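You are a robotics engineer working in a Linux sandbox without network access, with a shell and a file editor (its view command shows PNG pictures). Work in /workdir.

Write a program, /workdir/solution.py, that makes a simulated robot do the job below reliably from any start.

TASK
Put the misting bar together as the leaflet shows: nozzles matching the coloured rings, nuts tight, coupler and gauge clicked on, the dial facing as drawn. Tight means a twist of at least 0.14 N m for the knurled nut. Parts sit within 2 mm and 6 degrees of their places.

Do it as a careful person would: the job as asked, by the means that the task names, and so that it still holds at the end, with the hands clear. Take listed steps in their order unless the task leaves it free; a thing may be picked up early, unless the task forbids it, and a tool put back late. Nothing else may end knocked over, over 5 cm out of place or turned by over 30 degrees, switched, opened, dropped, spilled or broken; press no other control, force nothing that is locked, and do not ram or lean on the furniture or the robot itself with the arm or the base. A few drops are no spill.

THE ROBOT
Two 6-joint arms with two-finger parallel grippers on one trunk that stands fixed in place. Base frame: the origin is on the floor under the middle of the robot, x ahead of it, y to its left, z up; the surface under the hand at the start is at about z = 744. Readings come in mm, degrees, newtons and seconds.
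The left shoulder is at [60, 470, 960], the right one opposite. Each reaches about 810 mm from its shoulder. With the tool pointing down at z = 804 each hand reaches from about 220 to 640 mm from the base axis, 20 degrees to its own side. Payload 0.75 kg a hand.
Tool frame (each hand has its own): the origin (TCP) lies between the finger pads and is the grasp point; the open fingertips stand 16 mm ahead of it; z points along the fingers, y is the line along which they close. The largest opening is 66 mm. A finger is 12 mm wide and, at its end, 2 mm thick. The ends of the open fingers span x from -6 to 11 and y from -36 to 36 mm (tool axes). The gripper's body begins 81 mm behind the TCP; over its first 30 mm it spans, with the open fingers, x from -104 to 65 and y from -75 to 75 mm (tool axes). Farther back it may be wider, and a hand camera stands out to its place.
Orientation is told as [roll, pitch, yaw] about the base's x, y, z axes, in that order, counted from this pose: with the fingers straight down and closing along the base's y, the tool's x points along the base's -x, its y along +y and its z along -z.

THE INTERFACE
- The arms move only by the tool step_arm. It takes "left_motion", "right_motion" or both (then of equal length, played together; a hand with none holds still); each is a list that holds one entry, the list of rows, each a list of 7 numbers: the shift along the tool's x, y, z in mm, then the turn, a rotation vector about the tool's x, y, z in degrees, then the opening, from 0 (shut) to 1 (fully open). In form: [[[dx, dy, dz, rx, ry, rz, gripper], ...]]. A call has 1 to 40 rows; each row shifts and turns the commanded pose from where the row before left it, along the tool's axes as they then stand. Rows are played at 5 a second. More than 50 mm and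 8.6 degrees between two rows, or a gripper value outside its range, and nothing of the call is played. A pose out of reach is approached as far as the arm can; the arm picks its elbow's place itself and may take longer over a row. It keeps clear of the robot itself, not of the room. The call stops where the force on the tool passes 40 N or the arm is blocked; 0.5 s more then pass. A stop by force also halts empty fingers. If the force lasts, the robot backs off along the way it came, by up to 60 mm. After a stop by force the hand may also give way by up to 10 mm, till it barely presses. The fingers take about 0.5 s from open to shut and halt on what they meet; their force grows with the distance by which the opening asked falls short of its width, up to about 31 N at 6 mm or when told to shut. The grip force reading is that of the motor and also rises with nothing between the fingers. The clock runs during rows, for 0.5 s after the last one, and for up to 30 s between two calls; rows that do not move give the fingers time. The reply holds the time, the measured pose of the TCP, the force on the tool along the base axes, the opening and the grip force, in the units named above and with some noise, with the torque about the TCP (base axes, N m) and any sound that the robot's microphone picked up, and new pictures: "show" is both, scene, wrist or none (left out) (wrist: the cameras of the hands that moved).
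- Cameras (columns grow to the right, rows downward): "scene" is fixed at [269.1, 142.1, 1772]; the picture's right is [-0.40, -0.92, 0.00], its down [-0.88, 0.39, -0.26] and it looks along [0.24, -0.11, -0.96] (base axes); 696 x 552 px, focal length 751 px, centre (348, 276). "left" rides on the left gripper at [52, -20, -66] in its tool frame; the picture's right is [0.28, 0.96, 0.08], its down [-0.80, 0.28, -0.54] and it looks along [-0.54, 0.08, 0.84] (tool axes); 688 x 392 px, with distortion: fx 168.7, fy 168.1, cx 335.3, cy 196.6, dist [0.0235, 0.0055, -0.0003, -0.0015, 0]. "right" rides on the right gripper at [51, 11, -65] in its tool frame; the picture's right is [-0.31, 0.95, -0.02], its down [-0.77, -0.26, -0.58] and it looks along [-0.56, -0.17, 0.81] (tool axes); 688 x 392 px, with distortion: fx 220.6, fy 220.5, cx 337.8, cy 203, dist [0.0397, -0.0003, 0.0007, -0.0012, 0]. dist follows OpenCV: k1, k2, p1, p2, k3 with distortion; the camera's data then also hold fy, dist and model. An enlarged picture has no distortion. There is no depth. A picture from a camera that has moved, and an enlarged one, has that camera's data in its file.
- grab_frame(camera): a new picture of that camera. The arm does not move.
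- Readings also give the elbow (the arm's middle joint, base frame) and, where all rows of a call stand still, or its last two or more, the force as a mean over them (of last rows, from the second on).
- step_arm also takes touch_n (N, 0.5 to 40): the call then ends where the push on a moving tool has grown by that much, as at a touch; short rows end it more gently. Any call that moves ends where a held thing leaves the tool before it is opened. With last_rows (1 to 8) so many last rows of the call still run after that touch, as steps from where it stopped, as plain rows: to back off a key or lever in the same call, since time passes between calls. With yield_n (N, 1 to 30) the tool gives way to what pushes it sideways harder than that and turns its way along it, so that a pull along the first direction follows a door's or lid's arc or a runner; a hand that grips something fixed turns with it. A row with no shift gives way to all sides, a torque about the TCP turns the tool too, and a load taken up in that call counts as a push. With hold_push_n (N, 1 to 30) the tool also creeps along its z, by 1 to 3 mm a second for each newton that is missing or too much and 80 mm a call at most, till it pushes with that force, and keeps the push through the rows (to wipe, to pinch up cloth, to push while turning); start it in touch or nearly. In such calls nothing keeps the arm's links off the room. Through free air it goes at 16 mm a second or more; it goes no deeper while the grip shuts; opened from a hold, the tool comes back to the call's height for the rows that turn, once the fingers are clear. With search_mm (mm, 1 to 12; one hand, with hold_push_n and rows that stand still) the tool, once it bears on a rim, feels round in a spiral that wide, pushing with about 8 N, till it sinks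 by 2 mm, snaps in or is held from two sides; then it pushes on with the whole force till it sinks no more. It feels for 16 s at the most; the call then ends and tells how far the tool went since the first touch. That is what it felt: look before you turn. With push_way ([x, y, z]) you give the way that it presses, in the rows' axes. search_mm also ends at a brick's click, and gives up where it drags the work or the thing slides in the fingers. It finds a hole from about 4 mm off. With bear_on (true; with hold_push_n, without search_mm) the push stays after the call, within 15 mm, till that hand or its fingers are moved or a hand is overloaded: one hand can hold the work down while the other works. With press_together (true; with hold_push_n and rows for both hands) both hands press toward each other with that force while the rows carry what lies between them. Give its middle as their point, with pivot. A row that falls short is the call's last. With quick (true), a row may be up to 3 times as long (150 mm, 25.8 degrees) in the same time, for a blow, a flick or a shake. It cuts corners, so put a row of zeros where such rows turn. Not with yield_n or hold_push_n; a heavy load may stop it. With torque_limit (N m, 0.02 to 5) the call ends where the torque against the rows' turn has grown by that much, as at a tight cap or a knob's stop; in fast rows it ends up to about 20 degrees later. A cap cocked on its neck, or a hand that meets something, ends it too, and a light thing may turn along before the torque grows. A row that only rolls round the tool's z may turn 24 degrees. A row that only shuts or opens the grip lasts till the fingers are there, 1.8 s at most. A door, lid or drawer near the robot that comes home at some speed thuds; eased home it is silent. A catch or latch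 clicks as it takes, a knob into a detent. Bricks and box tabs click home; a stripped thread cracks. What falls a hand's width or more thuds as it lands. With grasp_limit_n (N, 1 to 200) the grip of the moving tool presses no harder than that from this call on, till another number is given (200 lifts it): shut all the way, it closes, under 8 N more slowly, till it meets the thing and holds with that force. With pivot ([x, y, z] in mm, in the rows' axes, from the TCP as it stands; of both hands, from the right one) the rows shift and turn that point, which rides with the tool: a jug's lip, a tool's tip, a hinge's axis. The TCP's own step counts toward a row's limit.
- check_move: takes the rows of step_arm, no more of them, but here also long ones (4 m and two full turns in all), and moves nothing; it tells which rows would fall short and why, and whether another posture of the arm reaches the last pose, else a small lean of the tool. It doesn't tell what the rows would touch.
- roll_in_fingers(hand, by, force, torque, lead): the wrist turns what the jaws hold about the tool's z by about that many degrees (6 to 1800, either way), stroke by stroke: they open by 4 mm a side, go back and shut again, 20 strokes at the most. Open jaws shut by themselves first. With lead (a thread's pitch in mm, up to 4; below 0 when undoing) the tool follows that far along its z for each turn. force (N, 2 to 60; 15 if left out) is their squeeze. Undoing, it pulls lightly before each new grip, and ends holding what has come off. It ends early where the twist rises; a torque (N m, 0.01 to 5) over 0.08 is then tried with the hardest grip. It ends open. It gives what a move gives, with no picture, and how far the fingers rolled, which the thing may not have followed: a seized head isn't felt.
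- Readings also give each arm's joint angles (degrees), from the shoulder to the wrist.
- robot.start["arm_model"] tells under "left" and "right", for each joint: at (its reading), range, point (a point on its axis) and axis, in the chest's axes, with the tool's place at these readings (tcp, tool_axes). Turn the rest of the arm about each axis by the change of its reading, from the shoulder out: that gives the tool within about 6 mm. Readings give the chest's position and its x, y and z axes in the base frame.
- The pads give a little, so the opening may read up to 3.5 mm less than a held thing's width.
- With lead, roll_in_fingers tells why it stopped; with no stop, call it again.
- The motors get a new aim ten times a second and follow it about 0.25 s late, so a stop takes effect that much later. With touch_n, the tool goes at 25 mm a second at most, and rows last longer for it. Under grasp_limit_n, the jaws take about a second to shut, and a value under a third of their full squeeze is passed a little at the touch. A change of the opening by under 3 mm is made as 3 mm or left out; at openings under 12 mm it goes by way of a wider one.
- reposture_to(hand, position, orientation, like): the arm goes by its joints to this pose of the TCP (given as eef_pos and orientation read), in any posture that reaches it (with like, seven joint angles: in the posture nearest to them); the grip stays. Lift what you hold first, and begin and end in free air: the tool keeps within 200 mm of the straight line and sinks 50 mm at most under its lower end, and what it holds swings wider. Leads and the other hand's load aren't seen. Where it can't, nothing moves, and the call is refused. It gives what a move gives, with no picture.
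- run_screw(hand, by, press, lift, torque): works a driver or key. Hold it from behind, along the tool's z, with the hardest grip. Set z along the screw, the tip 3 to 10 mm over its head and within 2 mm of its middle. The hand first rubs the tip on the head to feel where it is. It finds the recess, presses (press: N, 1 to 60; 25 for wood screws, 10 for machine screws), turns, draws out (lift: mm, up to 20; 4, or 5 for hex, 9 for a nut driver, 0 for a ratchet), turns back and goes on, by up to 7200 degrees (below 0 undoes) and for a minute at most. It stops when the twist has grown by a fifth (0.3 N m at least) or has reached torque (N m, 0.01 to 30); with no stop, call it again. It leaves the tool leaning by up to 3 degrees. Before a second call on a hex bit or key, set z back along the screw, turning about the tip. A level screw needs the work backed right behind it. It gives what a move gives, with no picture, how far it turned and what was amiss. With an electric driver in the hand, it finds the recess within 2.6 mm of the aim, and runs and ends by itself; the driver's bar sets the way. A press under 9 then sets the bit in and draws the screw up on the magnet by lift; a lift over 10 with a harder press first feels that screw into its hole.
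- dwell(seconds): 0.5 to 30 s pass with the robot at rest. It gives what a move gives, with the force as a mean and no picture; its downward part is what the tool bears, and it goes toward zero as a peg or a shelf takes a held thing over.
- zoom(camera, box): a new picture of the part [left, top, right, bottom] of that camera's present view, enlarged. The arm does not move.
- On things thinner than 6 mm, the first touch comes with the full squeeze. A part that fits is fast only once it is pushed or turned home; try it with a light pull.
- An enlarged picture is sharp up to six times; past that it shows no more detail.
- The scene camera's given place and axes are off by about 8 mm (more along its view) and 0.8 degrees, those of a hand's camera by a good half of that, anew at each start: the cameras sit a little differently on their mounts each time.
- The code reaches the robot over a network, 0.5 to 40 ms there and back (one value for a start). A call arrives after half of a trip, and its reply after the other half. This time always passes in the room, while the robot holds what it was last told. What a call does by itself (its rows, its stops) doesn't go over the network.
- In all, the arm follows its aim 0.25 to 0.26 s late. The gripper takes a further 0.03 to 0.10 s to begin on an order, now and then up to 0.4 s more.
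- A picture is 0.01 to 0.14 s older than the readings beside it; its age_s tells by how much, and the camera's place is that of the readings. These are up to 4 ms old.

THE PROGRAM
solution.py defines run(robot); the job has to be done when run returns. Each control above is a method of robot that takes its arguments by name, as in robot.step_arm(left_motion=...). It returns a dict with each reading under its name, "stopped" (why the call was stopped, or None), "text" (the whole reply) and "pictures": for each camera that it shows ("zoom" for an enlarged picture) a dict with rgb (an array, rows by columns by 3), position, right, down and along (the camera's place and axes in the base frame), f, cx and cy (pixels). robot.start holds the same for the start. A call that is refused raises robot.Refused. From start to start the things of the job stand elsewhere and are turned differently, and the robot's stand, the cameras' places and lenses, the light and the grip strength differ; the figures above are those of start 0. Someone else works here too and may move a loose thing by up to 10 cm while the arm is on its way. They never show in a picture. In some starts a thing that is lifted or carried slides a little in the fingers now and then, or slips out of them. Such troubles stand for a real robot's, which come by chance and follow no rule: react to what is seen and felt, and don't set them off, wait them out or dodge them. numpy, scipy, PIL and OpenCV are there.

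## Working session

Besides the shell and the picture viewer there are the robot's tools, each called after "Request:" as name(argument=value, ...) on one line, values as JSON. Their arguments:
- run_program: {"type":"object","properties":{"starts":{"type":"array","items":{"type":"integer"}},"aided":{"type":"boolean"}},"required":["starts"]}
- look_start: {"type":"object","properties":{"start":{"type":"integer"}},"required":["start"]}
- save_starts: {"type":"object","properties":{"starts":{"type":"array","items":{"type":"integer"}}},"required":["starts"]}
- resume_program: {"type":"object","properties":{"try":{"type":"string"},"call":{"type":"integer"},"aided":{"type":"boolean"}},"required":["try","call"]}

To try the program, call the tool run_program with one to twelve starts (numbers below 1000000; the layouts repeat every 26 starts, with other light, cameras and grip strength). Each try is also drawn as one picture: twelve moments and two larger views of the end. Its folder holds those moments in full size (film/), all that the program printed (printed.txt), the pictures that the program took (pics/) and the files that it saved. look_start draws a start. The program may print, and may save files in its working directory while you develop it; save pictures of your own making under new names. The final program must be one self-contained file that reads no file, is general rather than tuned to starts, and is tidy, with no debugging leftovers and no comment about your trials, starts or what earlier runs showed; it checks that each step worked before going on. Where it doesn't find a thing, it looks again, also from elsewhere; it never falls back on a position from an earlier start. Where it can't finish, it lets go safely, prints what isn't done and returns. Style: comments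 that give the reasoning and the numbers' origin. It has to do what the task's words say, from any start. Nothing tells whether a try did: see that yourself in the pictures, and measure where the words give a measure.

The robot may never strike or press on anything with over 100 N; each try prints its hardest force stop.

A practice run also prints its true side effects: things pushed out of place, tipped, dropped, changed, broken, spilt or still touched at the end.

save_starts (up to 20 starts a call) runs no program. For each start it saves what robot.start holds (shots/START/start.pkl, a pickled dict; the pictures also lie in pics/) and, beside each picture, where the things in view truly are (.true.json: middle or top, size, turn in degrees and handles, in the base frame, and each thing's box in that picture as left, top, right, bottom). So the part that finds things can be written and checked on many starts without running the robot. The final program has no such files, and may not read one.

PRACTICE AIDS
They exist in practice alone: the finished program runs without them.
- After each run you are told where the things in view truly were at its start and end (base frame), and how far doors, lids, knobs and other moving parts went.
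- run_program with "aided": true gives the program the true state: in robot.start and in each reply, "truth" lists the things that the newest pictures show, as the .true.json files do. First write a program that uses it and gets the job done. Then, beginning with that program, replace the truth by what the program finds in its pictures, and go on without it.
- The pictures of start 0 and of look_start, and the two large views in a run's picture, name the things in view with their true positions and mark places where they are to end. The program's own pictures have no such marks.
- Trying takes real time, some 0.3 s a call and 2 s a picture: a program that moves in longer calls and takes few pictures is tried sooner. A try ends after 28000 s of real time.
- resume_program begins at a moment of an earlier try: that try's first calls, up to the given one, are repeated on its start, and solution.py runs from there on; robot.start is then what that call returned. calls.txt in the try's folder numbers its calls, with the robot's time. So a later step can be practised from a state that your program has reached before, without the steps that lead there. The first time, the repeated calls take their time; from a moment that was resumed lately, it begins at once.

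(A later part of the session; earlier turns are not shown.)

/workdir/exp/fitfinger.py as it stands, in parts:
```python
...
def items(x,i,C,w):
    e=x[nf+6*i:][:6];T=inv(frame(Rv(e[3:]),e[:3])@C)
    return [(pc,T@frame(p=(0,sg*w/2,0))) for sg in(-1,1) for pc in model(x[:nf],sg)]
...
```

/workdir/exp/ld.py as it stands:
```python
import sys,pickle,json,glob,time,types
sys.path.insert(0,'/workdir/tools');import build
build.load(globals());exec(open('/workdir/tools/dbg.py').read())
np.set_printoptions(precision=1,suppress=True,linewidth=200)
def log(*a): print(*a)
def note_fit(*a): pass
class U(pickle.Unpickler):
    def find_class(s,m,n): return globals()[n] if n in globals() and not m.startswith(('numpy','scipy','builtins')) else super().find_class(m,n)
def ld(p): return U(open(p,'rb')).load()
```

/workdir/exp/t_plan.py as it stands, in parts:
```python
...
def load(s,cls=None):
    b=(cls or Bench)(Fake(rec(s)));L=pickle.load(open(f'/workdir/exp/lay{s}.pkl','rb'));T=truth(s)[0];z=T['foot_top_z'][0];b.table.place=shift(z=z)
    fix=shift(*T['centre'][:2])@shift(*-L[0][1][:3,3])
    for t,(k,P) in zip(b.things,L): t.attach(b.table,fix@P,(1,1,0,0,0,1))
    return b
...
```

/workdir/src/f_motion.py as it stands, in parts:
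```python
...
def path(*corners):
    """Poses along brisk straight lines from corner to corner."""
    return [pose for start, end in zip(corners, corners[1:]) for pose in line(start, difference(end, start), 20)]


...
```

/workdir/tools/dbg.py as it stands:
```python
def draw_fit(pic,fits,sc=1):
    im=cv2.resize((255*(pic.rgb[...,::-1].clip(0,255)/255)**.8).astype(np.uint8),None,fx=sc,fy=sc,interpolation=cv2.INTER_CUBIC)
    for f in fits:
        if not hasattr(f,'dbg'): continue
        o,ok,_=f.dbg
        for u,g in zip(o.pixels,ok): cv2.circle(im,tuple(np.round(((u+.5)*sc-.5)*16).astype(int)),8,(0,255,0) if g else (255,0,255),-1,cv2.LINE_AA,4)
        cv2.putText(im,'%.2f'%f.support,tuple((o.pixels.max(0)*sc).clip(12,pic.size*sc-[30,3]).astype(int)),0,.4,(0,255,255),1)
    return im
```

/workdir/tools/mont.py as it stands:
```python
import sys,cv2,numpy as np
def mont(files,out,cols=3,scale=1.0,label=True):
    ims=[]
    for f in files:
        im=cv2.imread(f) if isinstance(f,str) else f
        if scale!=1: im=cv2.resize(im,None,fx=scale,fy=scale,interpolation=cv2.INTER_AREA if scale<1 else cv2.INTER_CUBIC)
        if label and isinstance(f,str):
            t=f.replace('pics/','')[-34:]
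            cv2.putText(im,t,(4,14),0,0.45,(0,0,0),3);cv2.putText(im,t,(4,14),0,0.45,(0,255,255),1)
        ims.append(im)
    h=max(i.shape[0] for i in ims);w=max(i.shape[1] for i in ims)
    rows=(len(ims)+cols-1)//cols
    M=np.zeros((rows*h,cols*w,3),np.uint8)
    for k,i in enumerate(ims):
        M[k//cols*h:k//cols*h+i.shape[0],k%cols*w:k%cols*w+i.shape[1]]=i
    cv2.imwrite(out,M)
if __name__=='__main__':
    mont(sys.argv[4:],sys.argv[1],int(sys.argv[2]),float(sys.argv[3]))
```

Request:
run_program(starts=[2102,2103,2104,2105,2106,2107,2108,2109,2110,2111,2112,2113])

```text
start 2102: the program ran to its end; ended at 2033 s after 992 calls; force stops 1, the hardest at 43 N; side effects: none; picture: runs/099_start2102/film.png
truly, at the start (base frame, mm): misting bar middle [486.0, 125.0, 777.0], turned -88.0 degrees; strainer middle [307.0, -83.0, 763.0], turned -31.0 degrees; red nozzle middle [403.0, -18.0, 754.0], turned -78.0 degrees; strainer middle [584.0, 98.0, 763.0], turned -97.0 degrees; yellow nozzle middle [343.0, -245.0, 754.0], turned -86.0 degrees; strainer middle [241.0, 282.0, 763.0], turned 61.0 degrees; green nozzle middle [342.0, 96.0, 754.0], turned -178.0 degrees; strainer middle [269.0, 103.0, 763.0], turned 102.0 degrees; green nozzle middle [440.0, -188.0, 754.0], turned -118.0 degrees; strainer middle [410.0, 174.0, 763.0], turned -44.0 degrees; yellow nozzle middle [281.0, 60.0, 754.0], turned 43.0 degrees; knurled nut middle [652.0, -297.0, 756.0], turned 12.0 degrees; knurled nut middle [405.0, -136.0, 756.0], turned -77.0 degrees; knurled nut middle [409.0, -299.0, 756.0], turned 122.0 degrees; knurled nut middle [419.0, -90.0, 756.0], turned -48.0 degrees; knurled nut middle [579.0, -166.0, 756.0], turned 153.0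 degrees
truly, at the end (base frame, mm): misting bar middle [476.0, 127.0, 777.0], turned -87.0 degrees; red nozzle middle [469.0, 246.0, 827.0], turned -94.0 degrees; yellow nozzle middle [482.0, 7.0, 827.0], turned -135.0 degrees; green nozzle middle [476.0, 126.0, 827.0], turned 26.0 degrees; green nozzle middle [479.0, 67.0, 827.0], turned -141.0 degrees; yellow nozzle middle [472.0, 186.0, 827.0], turned -42.0 degrees; knurled nut middle [483.0, 7.0, 814.0], turned 73.0 degrees; knurled nut middle [470.0, 247.0, 814.0], turned -106.0 degrees; knurled nut middle [473.0, 187.0, 814.0], turned 61.0 degrees; knurled nut middle [476.0, 127.0, 814.0], turned -61.0 degrees; knurled nut middle [480.0, 67.0, 814.0], turned -132.0 degrees; hose coupler middle [466.0, 315.0, 814.0], turned 107.0 degrees; pressure gauge middle [487.0, -61.0, 825.0], turned -87.0 degrees; strainer holder middle [330.0, 233.0, 755.0], turned -84.0 degrees
The misting bar is assembled.

start 2103: the program ran to its end; ended at 654 s after 387 calls; force stops 0; side effects: none; picture: runs/099_start2103/film.png
truly, at the start (base frame, mm): misting bar middle [547.0, 345.0, 780.0], turned -89.0 degrees; strainer middle [703.0, 559.0, 767.0], turned 37.0 degrees; red nozzle middle [412.0, 80.0, 758.0], turned -24.0 degrees; strainer middle [377.0, 634.0, 767.0], turned -131.0 degrees; yellow nozzle middle [305.0, 157.0, 758.0], turned -53.0 degrees; strainer middle [464.0, 456.0, 767.0], turned -159.0 degrees; green nozzle middle [398.0, 360.0, 758.0], turned -26.0 degrees; strainer middle [628.0, 275.0, 767.0], turned 180.0 degrees; green nozzle middle [297.0, 580.0, 758.0], turned -50.0 degrees; strainer middle [452.0, 278.0, 767.0], turned -10.0 degrees; yellow nozzle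 middle [400.0, 149.0, 758.0], turned 72.0 degrees; knurled nut middle [304.0, 379.0, 759.0], turned 107.0 degrees; knurled nut middle [425.0, 28.0, 759.0], turned 178.0 degrees; knurled nut middle [701.0, 19.0, 759.0], turned -171.0 degrees; knurled nut middle [347.0, 239.0, 759.0], turned 115.0 degrees; knurled nut middle [536.0, 40.0, 759.0], turned -22.0 degrees
truly, at the end (base frame, mm): misting bar middle [537.0, 344.0, 780.0], turned -89.0 degrees; strainer middle [539.0, 224.0, 809.0], turned -78.0 degrees; red nozzle middle [536.0, 464.0, 831.0], turned -109.0 degrees; yellow nozzle middle [537.0, 403.0, 831.0], turned -132.0 degrees; green nozzle middle [538.0, 284.0, 831.0], turned -117.0 degrees; green nozzle middle [538.0, 343.0, 831.0], turned -167.0 degrees; yellow nozzle middle [539.0, 224.0, 831.0], turned -9.0 degrees; knurled nut middle [536.0, 463.0, 823.0], turned 16.0 degrees; knurled nut middle [537.0, 344.0, 823.0], turned -8.0 degrees; knurled nut middle [701.0, 19.0, 759.0], turned -171.0 degrees; knurled nut middle [537.0, 403.0, 823.0], turned 28.0 degrees; knurled nut middle [538.0, 284.0, 823.0], turned -71.0 degrees; hose coupler middle [675.0, 334.0, 761.0], turned 112.0 degrees; pressure gauge middle [676.0, 193.0, 760.0], turned 93.0 degrees; strainer holder middle [420.0, 526.0, 758.0], turned -106.0 degrees; clementine middle [494.0, -595.0, 778.0], turned -96.0 degrees
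Stopped: a nut is out of reach.
Not done: nut at -120 mm is loose, nut at -60 mm is loose, nut at 0 mm is loose, nut at 60 mm is loose, nut at 120 mm is missing, coupler at -188 mm is missing, gauge at 188 mm is missing.

start 2104: the program ran to its end; ended at 2003 s after 962 calls; force stops 0; side effects: none; picture: runs/099_start2104/film.png
truly, at the start (base frame, mm): misting bar middle [576.0, 168.0, 781.0], turned 91.0 degrees; strainer middle [414.0, 93.0, 768.0], turned -133.0 degrees; red nozzle middle [419.0, -120.0, 759.0], turned 93.0 degrees; strainer middle [520.0, 390.0, 768.0], turned -129.0 degrees; yellow nozzle middle [463.0, -67.0, 759.0], turned -133.0 degrees; strainer middle [432.0, 450.0, 768.0], turned -180.0 degrees; green nozzle middle [335.0, 132.0, 759.0], turned -42.0 degrees; strainer middle [416.0, 419.0, 768.0], turned -137.0 degrees; green nozzle middle [389.0, 144.0, 759.0], turned 26.0 degrees; strainer middle [326.0, 192.0, 768.0], turned -146.0 degrees; yellow nozzle middle [406.0, -241.0, 759.0], turned 147.0 degrees; knurled nut middle [477.0, 11.0, 760.0], turned -145.0 degrees; knurled nut middle [410.0, 10.0, 760.0], turned -119.0 degrees; knurled nut middle [464.0, -308.0, 760.0], turned 70.0 degrees; knurled nut middle [311.0, 410.0, 760.0], turned 137.0 degrees; knurled nut middle [486.0, -211.0, 760.0], turned 34.0 degrees
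truly, at the end (base frame, mm): misting bar middle [536.0, 215.0, 781.0], turned 90.0 degrees; red nozzle middle [535.0, 95.0, 832.0], turned 88.0 degrees; yellow nozzle middle [536.0, 156.0, 832.0], turned -73.0 degrees; green nozzle middle [536.0, 275.0, 832.0], turned -90.0 degrees; green nozzle middle [535.0, 215.0, 832.0], turned -5.0 degrees; yellow nozzle middle [536.0, 335.0, 832.0], turned 107.0 degrees; knurled nut middle [536.0, 215.0, 818.0], turned -153.0 degrees; knurled nut middle [536.0, 275.0, 818.0], turned -100.0 degrees; knurled nut middle [536.0, 155.0, 818.0], turned 62.0 degrees; knurled nut middle [536.0, 335.0, 818.0], turned -104.0 degrees; knurled nut middle [536.0, 95.0, 818.0], turned 89.0 degrees; hose coupler middle [536.0, 27.0, 818.0], turned -169.0 degrees; pressure gauge middle [536.0, 403.0, 830.0], turned 90.0 degrees; strainer holder middle [457.0, 244.0, 759.0], turned -86.0 degrees
The misting bar is assembled.

start 2105: the program ran to its end; ended at 2214 s after 1063 calls; force stops 1, the hardest at 40 N; side effects: none; picture: runs/099_start2105/film.png
truly, at the start (base frame, mm): misting bar middle [525.0, 39.0, 773.0], turned -95.0 degrees; strainer middle [477.0, 300.0, 759.0], turned -19.0 degrees; red nozzle middle [617.0, 26.0, 750.0], turned 134.0 degrees; strainer middle [446.0, 197.0, 759.0], turned -108.0 degrees; yellow nozzle middle [296.0, -191.0, 750.0], turned 97.0 degrees; strainer middle [389.0, -86.0, 759.0], turned -96.0 degrees; green nozzle middle [303.0, 232.0, 750.0], turned -59.0 degrees; strainer middle [599.0, 300.0, 759.0], turned -42.0 degrees; green nozzle middle [357.0, -406.0, 750.0], turned -43.0 degrees; strainer middle [410.0, -171.0, 759.0], turned 153.0 degrees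; yellow nozzle middle [319.0, -250.0, 750.0], turned 140.0 degrees; knurled nut middle [405.0, 24.0, 752.0], turned 173.0 degrees; knurled nut middle [306.0, 310.0, 752.0], turned 139.0 degrees; knurled nut middle [356.0, -115.0, 752.0], turned 138.0 degrees; knurled nut middle [448.0, -243.0, 752.0], turned -73.0 degrees; knurled nut middle [426.0, -70.0, 752.0], turned 173.0 degrees
truly, at the end (base frame, mm): misting bar middle [490.0, 48.0, 773.0], turned -106.0 degrees; yellow nozzle middle [505.0, 105.0, 823.0], turned 1.0 degrees; green nozzle middle [489.0, 47.0, 823.0], turned -158.0 degrees; green nozzle middle [474.0, -10.0, 823.0], turned -135.0 degrees; yellow nozzle middle [458.0, -67.0, 823.0], turned 41.0 degrees; knurled nut middle [506.0, 106.0, 810.0], turned 170.0 degrees; knurled nut middle [522.0, 164.0, 810.0], turned -114.0 degrees; knurled nut middle [458.0, -68.0, 810.0], turned 169.0 degrees; knurled nut middle [474.0, -10.0, 810.0], turned -89.0 degrees; knurled nut middle [490.0, 48.0, 810.0], turned 100.0 degrees; hose coupler middle [540.0, 229.0, 810.0], turned 81.0 degrees; pressure gauge middle [439.0, -133.0, 821.0], turned -106.0 degrees; strainer holder middle [392.0, 185.0, 751.0], turned -92.0 degrees
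The misting bar is assembled.

start 2106: the program ran to its end; ended at 2062 s after 969 calls; force stops 0; side effects: none; picture: runs/099_start2106/film.png
truly, at the start (base frame, mm): misting bar middle [484.0, -5.0, 767.0], turned -95.0 degrees; strainer middle [353.0, 374.0, 753.0], turned -83.0 degrees; red nozzle middle [325.0, 15.0, 744.0], turned 150.0 degrees; strainer middle [533.0, 295.0, 753.0], turned 46.0 degrees; yellow nozzle middle [533.0, -284.0, 744.0], turned -91.0 degrees; strainer middle [560.0, 11.0, 753.0], turned 168.0 degrees; green nozzle middle [280.0, 203.0, 744.0], turned 146.0 degrees; strainer middle [268.0, 79.0, 753.0], turned -40.0 degrees; green nozzle middle [552.0, -132.0, 744.0], turned -84.0 degrees; strainer middle [367.0, -26.0, 753.0], turned 142.0 degrees; yellow nozzle middle [267.0, 7.0, 744.0], turned -11.0 degrees; knurled nut middle [259.0, -120.0, 746.0], turned 142.0 degrees; knurled nut middle [352.0, -149.0, 746.0], turned 23.0 degrees; knurled nut middle [393.0, -357.0, 746.0], turned -175.0 degrees; knurled nut middle [315.0, -297.0, 746.0], turned -49.0 degrees; knurled nut middle [431.0, 240.0, 746.0], turned 136.0 degrees
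truly, at the end (base frame, mm): misting bar middle [481.0, -6.0, 767.0], turned -96.0 degrees; red nozzle middle [493.0, 113.0, 817.0], turned 106.0 degrees; yellow nozzle middle [468.0, -125.0, 817.0], turned -174.0 degrees; green nozzle middle [481.0, -6.0, 817.0], turned -103.0 degrees; green nozzle middle [475.0, -66.0, 817.0], turned -159.0 degrees; yellow nozzle middle [487.0, 53.0, 817.0], turned 121.0 degrees; knurled nut middle [487.0, 53.0, 804.0], turned 171.0 degrees; knurled nut middle [481.0, -6.0, 804.0], turned 83.0 degrees; knurled nut middle [469.0, -126.0, 804.0], turned 108.0 degrees; knurled nut middle [475.0, -66.0, 804.0], turned -140.0 degrees; knurled nut middle [494.0, 113.0, 804.0], turned -40.0 degrees; hose coupler middle [501.0, 181.0, 804.0], turned 106.0 degrees; pressure gauge middle [461.0, -193.0, 815.0], turned -97.0 degrees; strainer holder middle [354.0, 162.0, 745.0], turned -94.0 degrees
The misting bar is assembled.

start 2107: the program ran to its end; ended at 2106 s after 1079 calls; force stops 0; side effects: none; picture: runs/099_start2107/film.png
truly, at the start (base frame, mm): misting bar middle [521.0, 30.0, 764.0], turned -91.0 degrees; strainer middle [319.0, 237.0, 750.0], turned 176.0 degrees; red nozzle middle [607.0, 95.0, 741.0], turned 19.0 degrees; strainer middle [409.0, -73.0, 750.0], turned 21.0 degrees; yellow nozzle middle [297.0, 113.0, 741.0], turned -135.0 degrees; strainer middle [621.0, 194.0, 750.0], turned -19.0 degrees; green nozzle middle [413.0, -332.0, 741.0], turned 21.0 degrees; strainer middle [589.0, -112.0, 750.0], turned 92.0 degrees; green nozzle middle [397.0, 3.0, 741.0], turned 47.0 degrees; strainer middle [516.0, 334.0, 750.0], turned 86.0 degrees; yellow nozzle middle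 [375.0, -147.0, 741.0], turned 151.0 degrees; knurled nut middle [574.0, 346.0, 743.0], turned 176.0 degrees; knurled nut middle [608.0, -148.0, 743.0], turned 157.0 degrees; knurled nut middle [331.0, -141.0, 743.0], turned 108.0 degrees; knurled nut middle [629.0, -193.0, 743.0], turned 33.0 degrees; knurled nut middle [337.0, 18.0, 743.0], turned -113.0 degrees
truly, at the end (base frame, mm): misting bar middle [522.0, 28.0, 764.0], turned -95.0 degrees; red nozzle middle [532.0, 148.0, 814.0], turned -10.0 degrees; yellow nozzle middle [526.0, 88.0, 814.0], turned -156.0 degrees; green nozzle middle [516.0, -31.0, 814.0], turned -36.0 degrees; green nozzle middle [521.0, 28.0, 814.0], turned -1.0 degrees; yellow nozzle middle [511.0, -91.0, 814.0], turned 166.0 degrees; knurled nut middle [527.0, 88.0, 801.0], turned 100.0 degrees; knurled nut middle [511.0, -91.0, 801.0], turned 177.0 degrees; knurled nut middle [522.0, 28.0, 801.0], turned 98.0 degrees; knurled nut middle [516.0, -31.0, 801.0], turned 35.0 degrees; knurled nut middle [532.0, 148.0, 801.0], turned -10.0 degrees; hose coupler middle [538.0, 216.0, 801.0], turned 177.0 degrees; pressure gauge middle [505.0, -159.0, 812.0], turned -95.0 degrees; strainer holder middle [384.0, 181.0, 742.0], turned -91.0 degrees
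The misting bar is assembled.

start 2108: the program ran to its end; ended at 2051 s after 1028 calls; force stops 0; side effects: none; picture: runs/099_start2108/film.png
truly, at the start (base frame, mm): misting bar middle [557.0, -164.0, 774.0], turned -86.0 degrees; strainer middle [625.0, 21.0, 761.0], turned 61.0 degrees; red nozzle middle [469.0, -533.0, 752.0], turned -116.0 degrees; strainer middle [462.0, -129.0, 761.0], turned -94.0 degrees; yellow nozzle middle [321.0, -60.0, 752.0], turned -106.0 degrees; strainer middle [462.0, -216.0, 761.0], turned -177.0 degrees; green nozzle middle [722.0, -348.0, 752.0], turned -23.0 degrees; strainer middle [341.0, -157.0, 761.0], turned 35.0 degrees; green nozzle middle [477.0, -171.0, 752.0], turned -157.0 degrees; strainer middle [349.0, -106.0, 761.0], turned 9.0 degrees; yellow nozzle middle [488.0, -460.0, 752.0], turned -37.0 degrees; knurled nut middle [398.0, -402.0, 753.0], turned 143.0 degrees; knurled nut middle [388.0, -217.0, 753.0], turned 21.0 degrees; knurled nut middle [651.0, -206.0, 753.0], turned -122.0 degrees; knurled nut middle [485.0, -348.0, 753.0], turned 11.0 degrees; knurled nut middle [322.0, -349.0, 753.0], turned 38.0 degrees
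truly, at the end (base frame, mm): misting bar middle [553.0, -166.0, 774.0], turned -89.0 degrees; red nozzle middle [549.0, -46.0, 825.0], turned -100.0 degrees; yellow nozzle middle [555.0, -285.0, 825.0], turned 164.0 degrees; green nozzle middle [552.0, -166.0, 825.0], turned -58.0 degrees; green nozzle middle [554.0, -225.0, 825.0], turned 172.0 degrees; yellow nozzle middle [551.0, -106.0, 825.0], turned -76.0 degrees; knurled nut middle [554.0, -226.0, 811.0], turned -149.0 degrees; knurled nut middle [555.0, -286.0, 811.0], turned -60.0 degrees; knurled nut middle [551.0, -106.0, 811.0], turned -57.0 degrees; knurled nut middle [550.0, -46.0, 811.0], turned -6.0 degrees; knurled nut middle [553.0, -166.0, 811.0], turned -40.0 degrees; hose coupler middle [549.0, 22.0, 811.0], turned -157.0 degrees; pressure gauge middle [557.0, -354.0, 823.0], turned -89.0 degrees
The misting bar is assembled.

start 2109: the program ran to its end; ended at 2145 s after 1042 calls; force stops 1, the hardest at 40 N; side effects: none; picture: runs/099_start2109/film.png
truly, at the start (base frame, mm): misting bar middle [488.0, 32.0, 779.0], turned -101.0 degrees; strainer middle [504.0, 403.0, 766.0], turned -138.0 degrees; red nozzle middle [610.0, -326.0, 757.0], turned 64.0 degrees; strainer middle [389.0, -160.0, 766.0], turned 14.0 degrees; yellow nozzle middle [298.0, 55.0, 757.0], turned 169.0 degrees; strainer middle [592.0, 144.0, 766.0], turned -129.0 degrees; green nozzle middle [268.0, 20.0, 757.0], turned 4.0 degrees; strainer middle [569.0, -68.0, 766.0], turned -141.0 degrees; green nozzle middle [294.0, 213.0, 757.0], turned 82.0 degrees; strainer middle [297.0, -93.0, 766.0], turned 96.0 degrees; yellow nozzle middle [400.0, -299.0, 757.0], turned 118.0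 degrees; knurled nut middle [412.0, 53.0, 758.0], turned 57.0 degrees; knurled nut middle [488.0, -377.0, 758.0], turned -164.0 degrees; knurled nut middle [317.0, -355.0, 758.0], turned -149.0 degrees; knurled nut middle [516.0, -274.0, 758.0], turned -161.0 degrees; knurled nut middle [306.0, -21.0, 758.0], turned 72.0 degrees
truly, at the end (base frame, mm): misting bar middle [480.0, 17.0, 779.0], turned -106.0 degrees; red nozzle middle [513.0, 132.0, 830.0], turned 31.0 degrees; yellow nozzle middle [496.0, 74.0, 830.0], turned 120.0 degrees; green nozzle middle [463.0, -40.0, 830.0], turned -27.0 degrees; green nozzle middle [480.0, 17.0, 830.0], turned 22.0 degrees; yellow nozzle middle [447.0, -98.0, 830.0], turned 92.0 degrees; knurled nut middle [514.0, 132.0, 816.0], turned -30.0 degrees; knurled nut middle [447.0, -98.0, 816.0], turned -165.0 degrees; knurled nut middle [463.0, -41.0, 816.0], turned 103.0 degrees; knurled nut middle [480.0, 17.0, 816.0], turned -152.0 degrees; knurled nut middle [497.0, 74.0, 816.0], turned 1.0 degrees; hose coupler middle [533.0, 197.0, 817.0], turned 159.0 degrees; pressure gauge middle [428.0, -164.0, 828.0], turned -106.0 degrees; strainer holder middle [349.0, 195.0, 757.0], turned -101.0 degrees
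The misting bar is assembled.

start 2110: the program ran to its end; ended at 2448 s after 1279 calls; force stops 0; side effects: none; picture: runs/099_start2110/film.png
truly, at the start (base frame, mm): misting bar middle [530.0, -32.0, 780.0], turned -91.0 degrees; strainer middle [444.0, -80.0, 767.0], turned 97.0 degrees; red nozzle middle [503.0, -343.0, 758.0], turned 63.0 degrees; strainer middle [437.0, 241.0, 767.0], turned -63.0 degrees; yellow nozzle middle [376.0, -95.0, 758.0], turned 174.0 degrees; strainer middle [586.0, 197.0, 767.0], turned 161.0 degrees; green nozzle middle [418.0, -196.0, 758.0], turned 143.0 degrees; strainer middle [360.0, 221.0, 767.0], turned 90.0 degrees; green nozzle middle [460.0, 160.0, 758.0], turned 24.0 degrees; strainer middle [289.0, -100.0, 767.0], turned 35.0 degrees; yellow nozzle middle [352.0, 60.0, 758.0], turned -117.0 degrees; knurled nut middle [621.0, -124.0, 759.0], turned -129.0 degrees; knurled nut middle [377.0, -142.0, 759.0], turned 35.0 degrees; knurled nut middle [388.0, -375.0, 759.0], turned -139.0 degrees; knurled nut middle [325.0, -440.0, 759.0], turned 94.0 degrees; knurled nut middle [403.0, -287.0, 759.0], turned 167.0 degrees
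truly, at the end (base frame, mm): misting bar middle [466.0, -42.0, 780.0], turned -104.0 degrees; red nozzle middle [495.0, 74.0, 831.0], turned 22.0 degrees; yellow nozzle middle [438.0, -158.0, 831.0], turned 147.0 degrees; green nozzle middle [453.0, -100.0, 831.0], turned 174.0 degrees; green nozzle middle [467.0, -42.0, 831.0], turned 66.0 degrees; yellow nozzle middle [481.0, 16.0, 831.0], turned -175.0 degrees; knurled nut middle [480.0, 16.0, 817.0], turned -138.0 degrees; knurled nut middle [495.0, 75.0, 817.0], turned 0.0 degrees; knurled nut middle [452.0, -100.0, 817.0], turned 176.0 degrees; knurled nut middle [438.0, -159.0, 817.0], turned -41.0 degrees; knurled nut middle [466.0, -42.0, 817.0], turned 137.0 degrees; hose coupler middle [511.0, 141.0, 817.0], turned 108.0 degrees; pressure gauge middle [422.0, -225.0, 829.0], turned -104.0 degrees
The misting bar is assembled.

start 2111: the program ran to its end; ended at 2083 s after 1014 calls; force stops 0; side effects: none; picture: runs/099_start2111/film.png
truly, at the start (base frame, mm): misting bar middle [511.0, -75.0, 777.0], turned -76.0 degrees; strainer middle [312.0, -421.0, 763.0], turned 51.0 degrees; red nozzle middle [435.0, 165.0, 754.0], turned -58.0 degrees; strainer middle [390.0, 316.0, 763.0], turned -128.0 degrees; yellow nozzle middle [613.0, -170.0, 754.0], turned -11.0 degrees; strainer middle [394.0, 265.0, 763.0], turned 20.0 degrees; green nozzle middle [671.0, -359.0, 754.0], turned -124.0 degrees; strainer middle [352.0, -261.0, 763.0], turned 51.0 degrees; green nozzle middle [309.0, 129.0, 754.0], turned 161.0 degrees; strainer middle [599.0, -136.0, 763.0], turned -81.0 degrees; yellow nozzle middle [402.0, -246.0, 754.0], turned -155.0 degrees; knurled nut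 middle [587.0, -443.0, 756.0], turned -165.0 degrees; knurled nut middle [612.0, -308.0, 756.0], turned 147.0 degrees; knurled nut middle [427.0, -161.0, 756.0], turned 128.0 degrees; knurled nut middle [472.0, -371.0, 756.0], turned 63.0 degrees; knurled nut middle [333.0, -115.0, 756.0], turned -71.0 degrees
truly, at the end (base frame, mm): misting bar middle [511.0, -77.0, 777.0], turned -78.0 degrees; red nozzle middle [487.0, 41.0, 827.0], turned -7.0 degrees; yellow nozzle middle [499.0, -18.0, 827.0], turned -56.0 degrees; green nozzle middle [523.0, -135.0, 827.0], turned 128.0 degrees; green nozzle middle [511.0, -76.0, 827.0], turned 83.0 degrees; yellow nozzle middle [535.0, -193.0, 827.0], turned 179.0 degrees; knurled nut middle [535.0, -194.0, 814.0], turned -174.0 degrees; knurled nut middle [523.0, -135.0, 814.0], turned -96.0 degrees; knurled nut middle [499.0, -18.0, 814.0], turned -143.0 degrees; knurled nut middle [511.0, -77.0, 814.0], turned 91.0 degrees; knurled nut middle [487.0, 41.0, 814.0], turned -96.0 degrees; hose coupler middle [474.0, 108.0, 814.0], turned 71.0 degrees; pressure gauge middle [549.0, -261.0, 825.0], turned -78.0 degrees
The misting bar is assembled.

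start 2112: the program ran to its end; ended at 2043 s after 1025 calls; force stops 0; side effects: none; picture: runs/099_start2112/film.png
truly, at the start (base frame, mm): misting bar middle [496.0, -49.0, 775.0], turned -108.0 degrees; strainer middle [433.0, 275.0, 761.0], turned 45.0 degrees; red nozzle middle [373.0, -141.0, 752.0], turned 180.0 degrees; strainer middle [344.0, -105.0, 761.0], turned -122.0 degrees; yellow nozzle middle [291.0, -238.0, 752.0], turned -105.0 degrees; strainer middle [271.0, 50.0, 761.0], turned -5.0 degrees; green nozzle middle [475.0, 256.0, 752.0], turned -45.0 degrees; strainer middle [647.0, 173.0, 761.0], turned -167.0 degrees; green nozzle middle [417.0, -38.0, 752.0], turned 163.0 degrees; strainer middle [564.0, 216.0, 761.0], turned 79.0 degrees; yellow nozzle middle [324.0, 150.0, 752.0], turned 68.0 degrees; knurled nut middle [444.0, -427.0, 754.0], turned 16.0 degrees; knurled nut middle [433.0, -295.0, 754.0], turned -77.0 degrees; knurled nut middle [347.0, -192.0, 754.0], turned -114.0 degrees; knurled nut middle [327.0, 49.0, 754.0], turned -175.0 degrees; knurled nut middle [678.0, -395.0, 754.0], turned -91.0 degrees
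truly, at the end (base frame, mm): misting bar middle [491.0, -52.0, 775.0], turned -108.0 degrees; red nozzle middle [528.0, 62.0, 825.0], turned 160.0 degrees; yellow nozzle middle [453.0, -166.0, 825.0], turned 169.0 degrees; green nozzle middle [490.0, -52.0, 825.0], turned -97.0 degrees; green nozzle middle [472.0, -109.0, 825.0], turned 131.0 degrees; yellow nozzle middle [509.0, 5.0, 825.0], turned 23.0 degrees; knurled nut middle [472.0, -109.0, 812.0], turned 74.0 degrees; knurled nut middle [491.0, -52.0, 812.0], turned -85.0 degrees; knurled nut middle [453.0, -166.0, 812.0], turned 152.0 degrees; knurled nut middle [529.0, 62.0, 812.0], turned 147.0 degrees; knurled nut middle [510.0, 5.0, 812.0], turned -42.0 degrees; hose coupler middle [550.0, 126.0, 812.0], turned 90.0 degrees; pressure gauge middle [432.0, -231.0, 823.0], turned -109.0 degrees
The misting bar is assembled.

start 2113: the program ran to its end; ended at 2151 s after 1028 calls; force stops 0; side effects: none; picture: runs/099_start2113/film.png
truly, at the start (base frame, mm): misting bar middle [490.0, 49.0, 781.0], turned -90.0 degrees; strainer middle [363.0, 49.0, 767.0], turned 156.0 degrees; red nozzle middle [694.0, -142.0, 758.0], turned 145.0 degrees; strainer middle [285.0, 26.0, 767.0], turned 95.0 degrees; yellow nozzle middle [322.0, -155.0, 758.0], turned -96.0 degrees; strainer middle [364.0, -17.0, 767.0], turned -72.0 degrees; green nozzle middle [333.0, -255.0, 758.0], turned -44.0 degrees; strainer middle [262.0, 200.0, 767.0], turned 10.0 degrees; green nozzle middle [400.0, -255.0, 758.0], turned -151.0 degrees; strainer middle [400.0, 362.0, 767.0], turned -102.0 degrees; yellow nozzle middle [412.0, -33.0, 758.0], turned 15.0 degrees; knurled nut middle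 [595.0, 145.0, 760.0], turned -18.0 degrees; knurled nut middle [494.0, -201.0, 760.0], turned 164.0 degrees; knurled nut middle [297.0, -47.0, 760.0], turned 103.0 degrees; knurled nut middle [299.0, 366.0, 760.0], turned -47.0 degrees; knurled nut middle [365.0, -71.0, 760.0], turned 66.0 degrees
truly, at the end (base frame, mm): misting bar middle [431.0, 81.0, 781.0], turned -90.0 degrees; red nozzle middle [431.0, 201.0, 831.0], turned 19.0 degrees; yellow nozzle middle [431.0, -39.0, 831.0], turned -83.0 degrees; green nozzle middle [431.0, 21.0, 831.0], turned 54.0 degrees; green nozzle middle [431.0, 81.0, 831.0], turned -173.0 degrees; yellow nozzle middle [431.0, 141.0, 831.0], turned -92.0 degrees; knurled nut middle [431.0, 21.0, 818.0], turned -71.0 degrees; knurled nut middle [430.0, -39.0, 818.0], turned 148.0 degrees; knurled nut middle [431.0, 201.0, 818.0], turned 81.0 degrees; knurled nut middle [431.0, 141.0, 818.0], turned 77.0 degrees; knurled nut middle [431.0, 81.0, 818.0], turned 71.0 degrees; hose coupler middle [432.0, 269.0, 818.0], turned -14.0 degrees; pressure gauge middle [430.0, -107.0, 829.0], turned -90.0 degrees; strainer holder middle [331.0, 220.0, 759.0], turned -73.0 degrees
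The misting bar is assembled.
```

```bash
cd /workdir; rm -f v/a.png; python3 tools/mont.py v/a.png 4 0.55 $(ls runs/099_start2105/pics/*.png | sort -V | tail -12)
```

```text
(no output)
```

View /workdir/v/a.png

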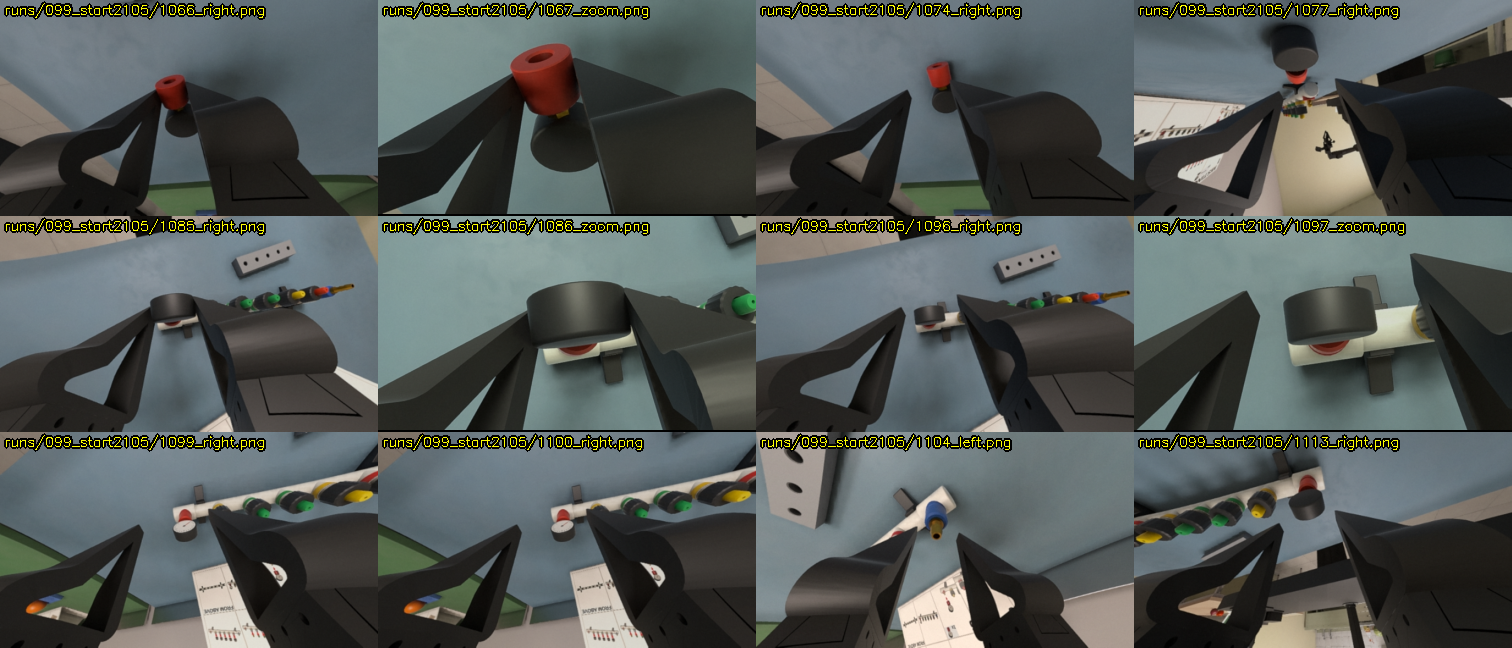

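View /workdir/runs/099_start2103/film.png

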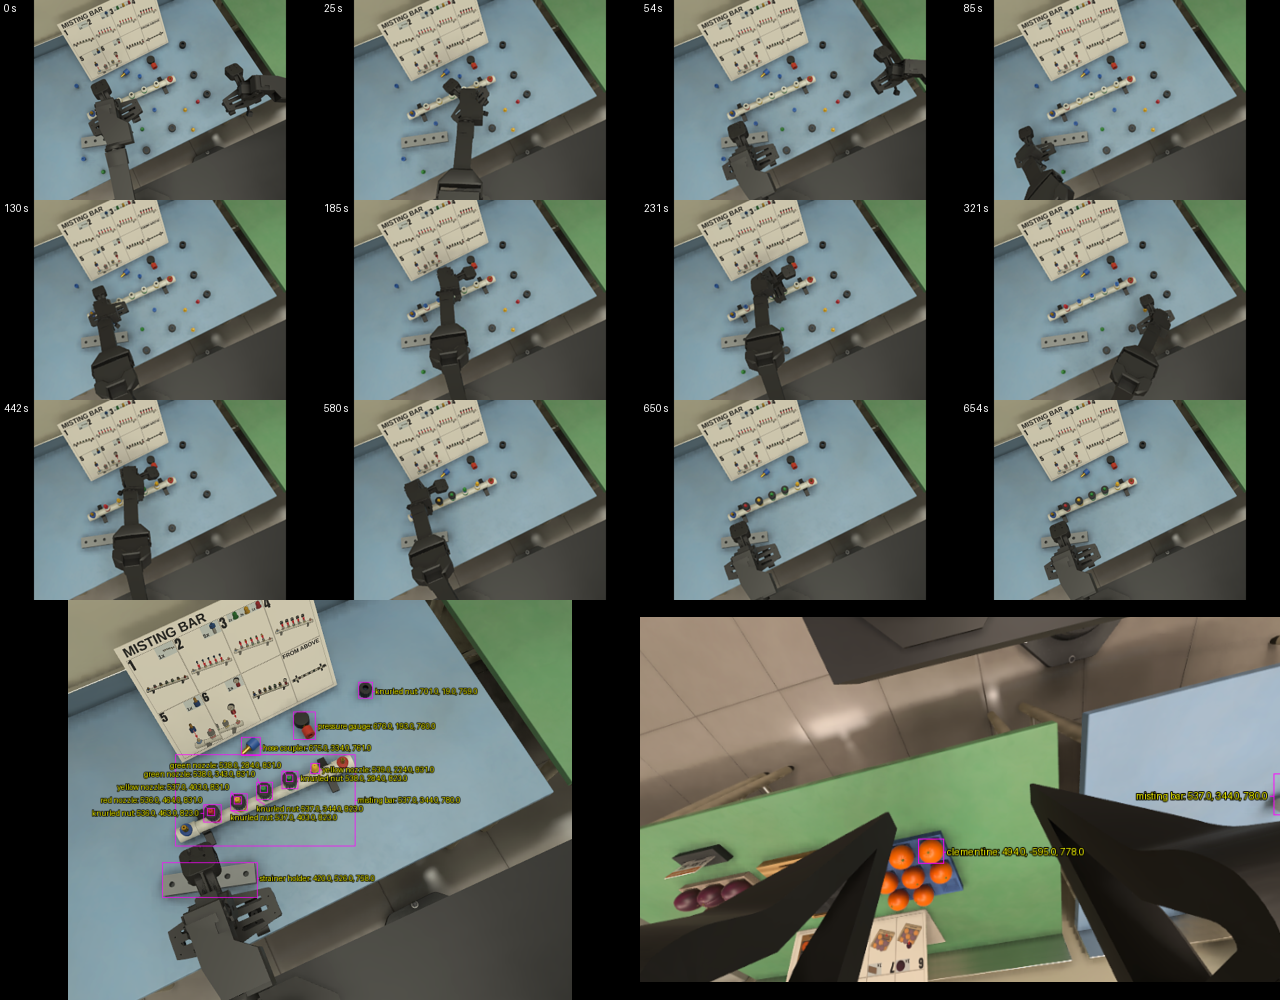

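```bash
cd /workdir && ls shots | tr '\n' ' ' | cut -c1-600; echo; ls shots/23; python3 - <<'E'
import json,glob,os,numpy as np
for d in sorted(glob.glob('shots/*'),key=lambda p:int(os.path.basename(p))):
    n=int(os.path.basename(d))
    things={}
    for f in glob.glob(d+'/**/*.true.json',recursive=True):
        J=json.load(open(f))
        L=J if isinstance(J,list) else J.get('things',J)
        for t in L:
            p=t.get('middle') or t.get('top')
            things[(t['name'],tuple(p))]=p
    far=[]
    for (name,_),p in things.items():
        if any(k in name for k in('nut','nozzle','coupler','gauge')) or name=='strainer':
            far.append((round(min(np.hypot(p[0]-60,p[1]-s*470) for s in(-1,1))),name,p))
    far.sort(reverse=True)
    if far and (far[0][0]>735 or n%26==23): print(n,n%26,far[:2])
E
```

```text
0 1 10 101 1040 1041 1042 1043 1044 1045 1046 1047 1048 1049 1050 1051 1052 1053 1054 1055 1056 1057 1058 1059 1060 1061 1062 1063 1064 1065 1066 1067 1068 1069 1070 1071 1072 1073 1074 1075 1076 1077 1078 1079 1080 1081 1082 1083 1084 1085 1086 1087 1088 1089 1090 1091 1092 1093 1094 1095 1096 1097 1098 1099 11 12 127 13 14 15 16 17 18 19 2 20 2078 2079 2080 2081 2082 2083 2084 2085 2086 2087 2088 2089 21 22 23 24 25 26 27 28 3 4 41 49 5 50 52 53 54 6 7 75 8 9 

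pics
start.pklTraceback (most recent call last):
  File "<stdin>", line 10, in <module>
TypeError: 'NoneType' object is not iterable
```

```bash
cd /workdir && tail -45 runs/099_start2103/calls.txt | cut -c1-110; cat b.sh; cat exp/x25.py; cat exp/rp.py; ls runs | grep -E "start(2025|2051|2077|1063|127|49|75|101|23)$"
```

```text
343 580.0 s step_arm
344 581.9 s step_arm
345 583.8 s step_arm
346 585.7 s step_arm
347 587.6 s step_arm
348 588.8 s step_arm
349 588.8 s grab_frame
350 590.1 s step_arm
351 592.2 s step_arm
352 592.2 s grab_frame
353 592.6 s zoom
354 599.2 s step_arm
355 599.2 s grab_frame
356 600.6 s step_arm
357 601.5 s step_arm
358 603.6 s step_arm
359 604.7 s step_arm
360 605.5 s step_arm
361 607.6 s step_arm
362 608.7 s step_arm
363 609.4 s step_arm
364 611.3 s step_arm
365 612.3 s step_arm
366 614.4 s step_arm
367 619.0 s step_arm
368 619.0 s grab_frame
369 619.2 s zoom
370 620.4 s step_arm
371 621.1 s step_arm
372 621.8 s step_arm
373 623.7 s step_arm
374 625.7 s step_arm
375 627.8 s step_arm
376 629.7 s step_arm
377 631.6 s step_arm
378 633.6 s step_arm
379 635.5 s step_arm
380 635.5 s grab_frame
381 636.8 s step_arm
382 638.9 s step_arm
383 638.9 s grab_frame
384 639.1 s zoom
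385 650.4 s step_arm
386 650.5 s grab_frame
387 654.2 s grab_frame
cd /workdir; python3 tools/build.py tools/dbg.py tools/hooks.py "$@" && python3 -m py_compile solution.py
def _stop(self,seat): raise SystemError('test ends')
Job.screw=_stop
def run(robot):
    j=restore(robot,'/workdir/exp/w2089.pkl' if robot.start['time_s']<650.6 else '/workdir/exp/w2081.pkl')
    for h in j.hands: h.read(robot.start);h.aim=h.reading.copy()
    hand=[h for h in j.hands if j.held_by(h)][0];part=j.held_by(hand)[0];hand.opening=0
    seat=min(j.seats[10:15],key=lambda s:norm((j.bar.pose()@s.place-part.pose())[:2,3]));seat.tried=True
    goal=j.pose_for(part,j.bar.pose()@seat.place);hold=inverse(j.bar.pose())@goal
    for n in j.spare(j.seats[10:15]):
        if n is not part: n.parent=None
    def show(tag):
        t=robot.grab_frame(camera='scene')['truth'];t=t['things'] if isinstance(t,dict) else t
        print(tag,hand.force,[(x['name'][:8],*x['centre'],x.get('tilt')) for x in t if x['name']=='misting bar' or x['centre'][2]>790 and norm(np.array(x['centre'][:2])-goal[:2,3])<35])
    show('start');print(j.wedged(hand,part,seat))
    for z in (6,14,31): hand.draw_out(shift(z=z)@j.bar.pose()@hold);show('draw')
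    j.lift(hand);j.put_away();j.look_down_on(hand,goal[:3,3],160)
    try: j.persevere()
    except (SystemError,Unfinished) as e: print(e)
# offline replay of a run's pictures
exec(open('exp/ld.py').read())
import os
FITS=[]
def note_fit(p,f,tag=''): FITS.append((f,tag))
def note_there(*a): pass
def job(start):
    r=types.SimpleNamespace(start=pickle.load(open(f'shots/{start}/start.pkl','rb')));return Job(r)
def pic(j,run,n,width=66,cam=None):
    f=glob.glob(f'runs/{run}/pics/{n:03d}_*.png')[0];d=json.load(open(f[:-3]+'json'));d['rgb']=cv2.imread(f)[...,::-1]
    P=frame(Rotation.from_matrix(np.array([d['right'],d['down'],d['along']]).T).as_matrix(),d['position'])
    if norm(P[:3,3]-j.scene.place[:3,3])<1: return Picture(d,j.scene)
    h=j.hands['right' in f if cam is None else cam];h.reading=P@inverse(h.camera.place)
    before,h.joints=h.joints,solve(inverse(h.base)@h.reading);h.load=gravity_torques(h.joints);h.width=width
    j.belief.fade(h.slot,h.SLACK,np.exp(-norm(h.joints-before)/60))
    return Picture(d,h.camera)
def fits(found=True):
    s=' '.join('%s%s%.2f/%d%s'%('+'*bool(t),f.thing.kind[:3],f.support,f.length,f.thing.pose()[:2,3].round() if t else '') for f,t in FITS if t or not found);FITS.clear();return s
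021_start23
065_start1063
065_start127
068_start1063
070_start2025
072_start2051
077_start2077
```

```bash
cd /workdir; cmp solution.py keep/final_099.py && echo same; python3 - <<'E'
import json,glob,os,numpy as np
for d in sorted(glob.glob('shots/*'),key=lambda p:int(os.path.basename(p))):
    n=int(os.path.basename(d))
    things={}
    for f in glob.glob(d+'/**/*.true.json',recursive=True):
        J=json.load(open(f))
        L=J if isinstance(J,list) else J.get('things',J)
        for t in L:
            p=t.get('centre')
            if p: things[(t['name'],tuple(p))]=p
    far=[]
    for (name,_),p in things.items():
        if any(k in name for k in('nut','nozzle','coupler','gauge')) or name=='strainer':
            far.append((round(min(np.hypot(p[0]-60,p[1]-s*470) for s in(-1,1))),name,p))
    far.sort(reverse=True)
    if far and (far[0][0]>735 or n%26==23): print(n,n%26,far[:2])
E
cat exp/ld.py; grep -n "def restore" -A22 tools/dbg.py tools/hooks.py | cut -c1-170; ls runs/070_start2025/*.pkl | tail -3; tail -3 runs/070_start2025/calls.txt; tail -3 runs/070_start2025/printed.txt | cut -c1-200
```

```text
same
23 23 [(784, 'knurled nut', [701.0, 19.0, 759.0]), (649, 'strainer', [703.0, 559.0, 767.0])]
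49 23 [(690, 'strainer', [587.0, 24.0, 760.0]), (646, 'knurled nut', [661.0, -233.0, 752.0])]
75 23 [(784, 'knurled nut', [701.0, 19.0, 743.0]), (649, 'strainer', [703.0, 559.0, 751.0])]
101 23 [(690, 'strainer', [587.0, 24.0, 764.0]), (646, 'knurled nut', [661.0, -233.0, 756.0])]
127 23 [(686, 'knurled nut', [657.0, -133.0, 748.0]), (628, 'strainer', [584.0, 124.0, 756.0])]
1056 16 [(741, 'strainer', [661.0, -37.0, 758.0]), (631, 'green nozzle', [608.0, -158.0, 749.0])]
1063 23 [(693, 'hose coupler', [634.0, 82.0, 752.0]), (690, 'strainer', [587.0, 24.0, 758.0])]
1082 16 [(741, 'strainer', [661.0, -37.0, 757.0]), (631, 'green nozzle', [608.0, -158.0, 748.0])]
1089 23 [(784, 'knurled nut', [701.0, 19.0, 743.0]), (649, 'strainer', [703.0, 559.0, 751.0])]
import sys,pickle,json,glob,time,types
sys.path.insert(0,'/workdir/tools');import build
build.load(globals());exec(open('/workdir/tools/dbg.py').read())
np.set_printoptions(precision=1,suppress=True,linewidth=200)
def log(*a): print(*a)
def note_fit(*a): pass
class U(pickle.Unpickler):
    def find_class(s,m,n): return globals()[n] if n in globals() and not m.startswith(('numpy','scipy','builtins')) else super().find_class(m,n)
def ld(p): return U(open(p,'rb')).load()
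tools/hooks.py:19:def restore(robot,path):
tools/hooks.py-20-    class U(pickle.Unpickler):
tools/hooks.py-21-        def find_class(s,m,n): return globals()[n] if n in globals() and not m.startswith(('numpy','scipy','builtins')) else super().find_class(m,n)
tools/hooks.py-22-    j,NC[0]=U(open(path,'rb')).load();j.robot=robot;return j
tools/hooks.py-23-_T=open('there.txt','w');HYP=[0]
tools/hooks.py-24-def note_there(part,a,b,c): print(NC[0],HYP[0],part.kind.replace(' ','_'),int(part.place[0,3]),'%.2f %.2f %d'%(a,b,c),file=_T,flush=True)
runs/070_start2025/p10.pkl
runs/070_start2025/p20.pkl
runs/070_start2025/prep.pkl
425 757.9 s grab_frame
426 758.2 s zoom
427 769.6 s step_arm
Stopped: a nut is out of reach.
Not done: nut at -120 mm is loose, nut at -60 mm is loose, nut at 0 mm is loose, nut at 60 mm is loose, nut at 120 mm is missing, coupler at -188 mm is missing, gauge at 188 mm is missing.
```

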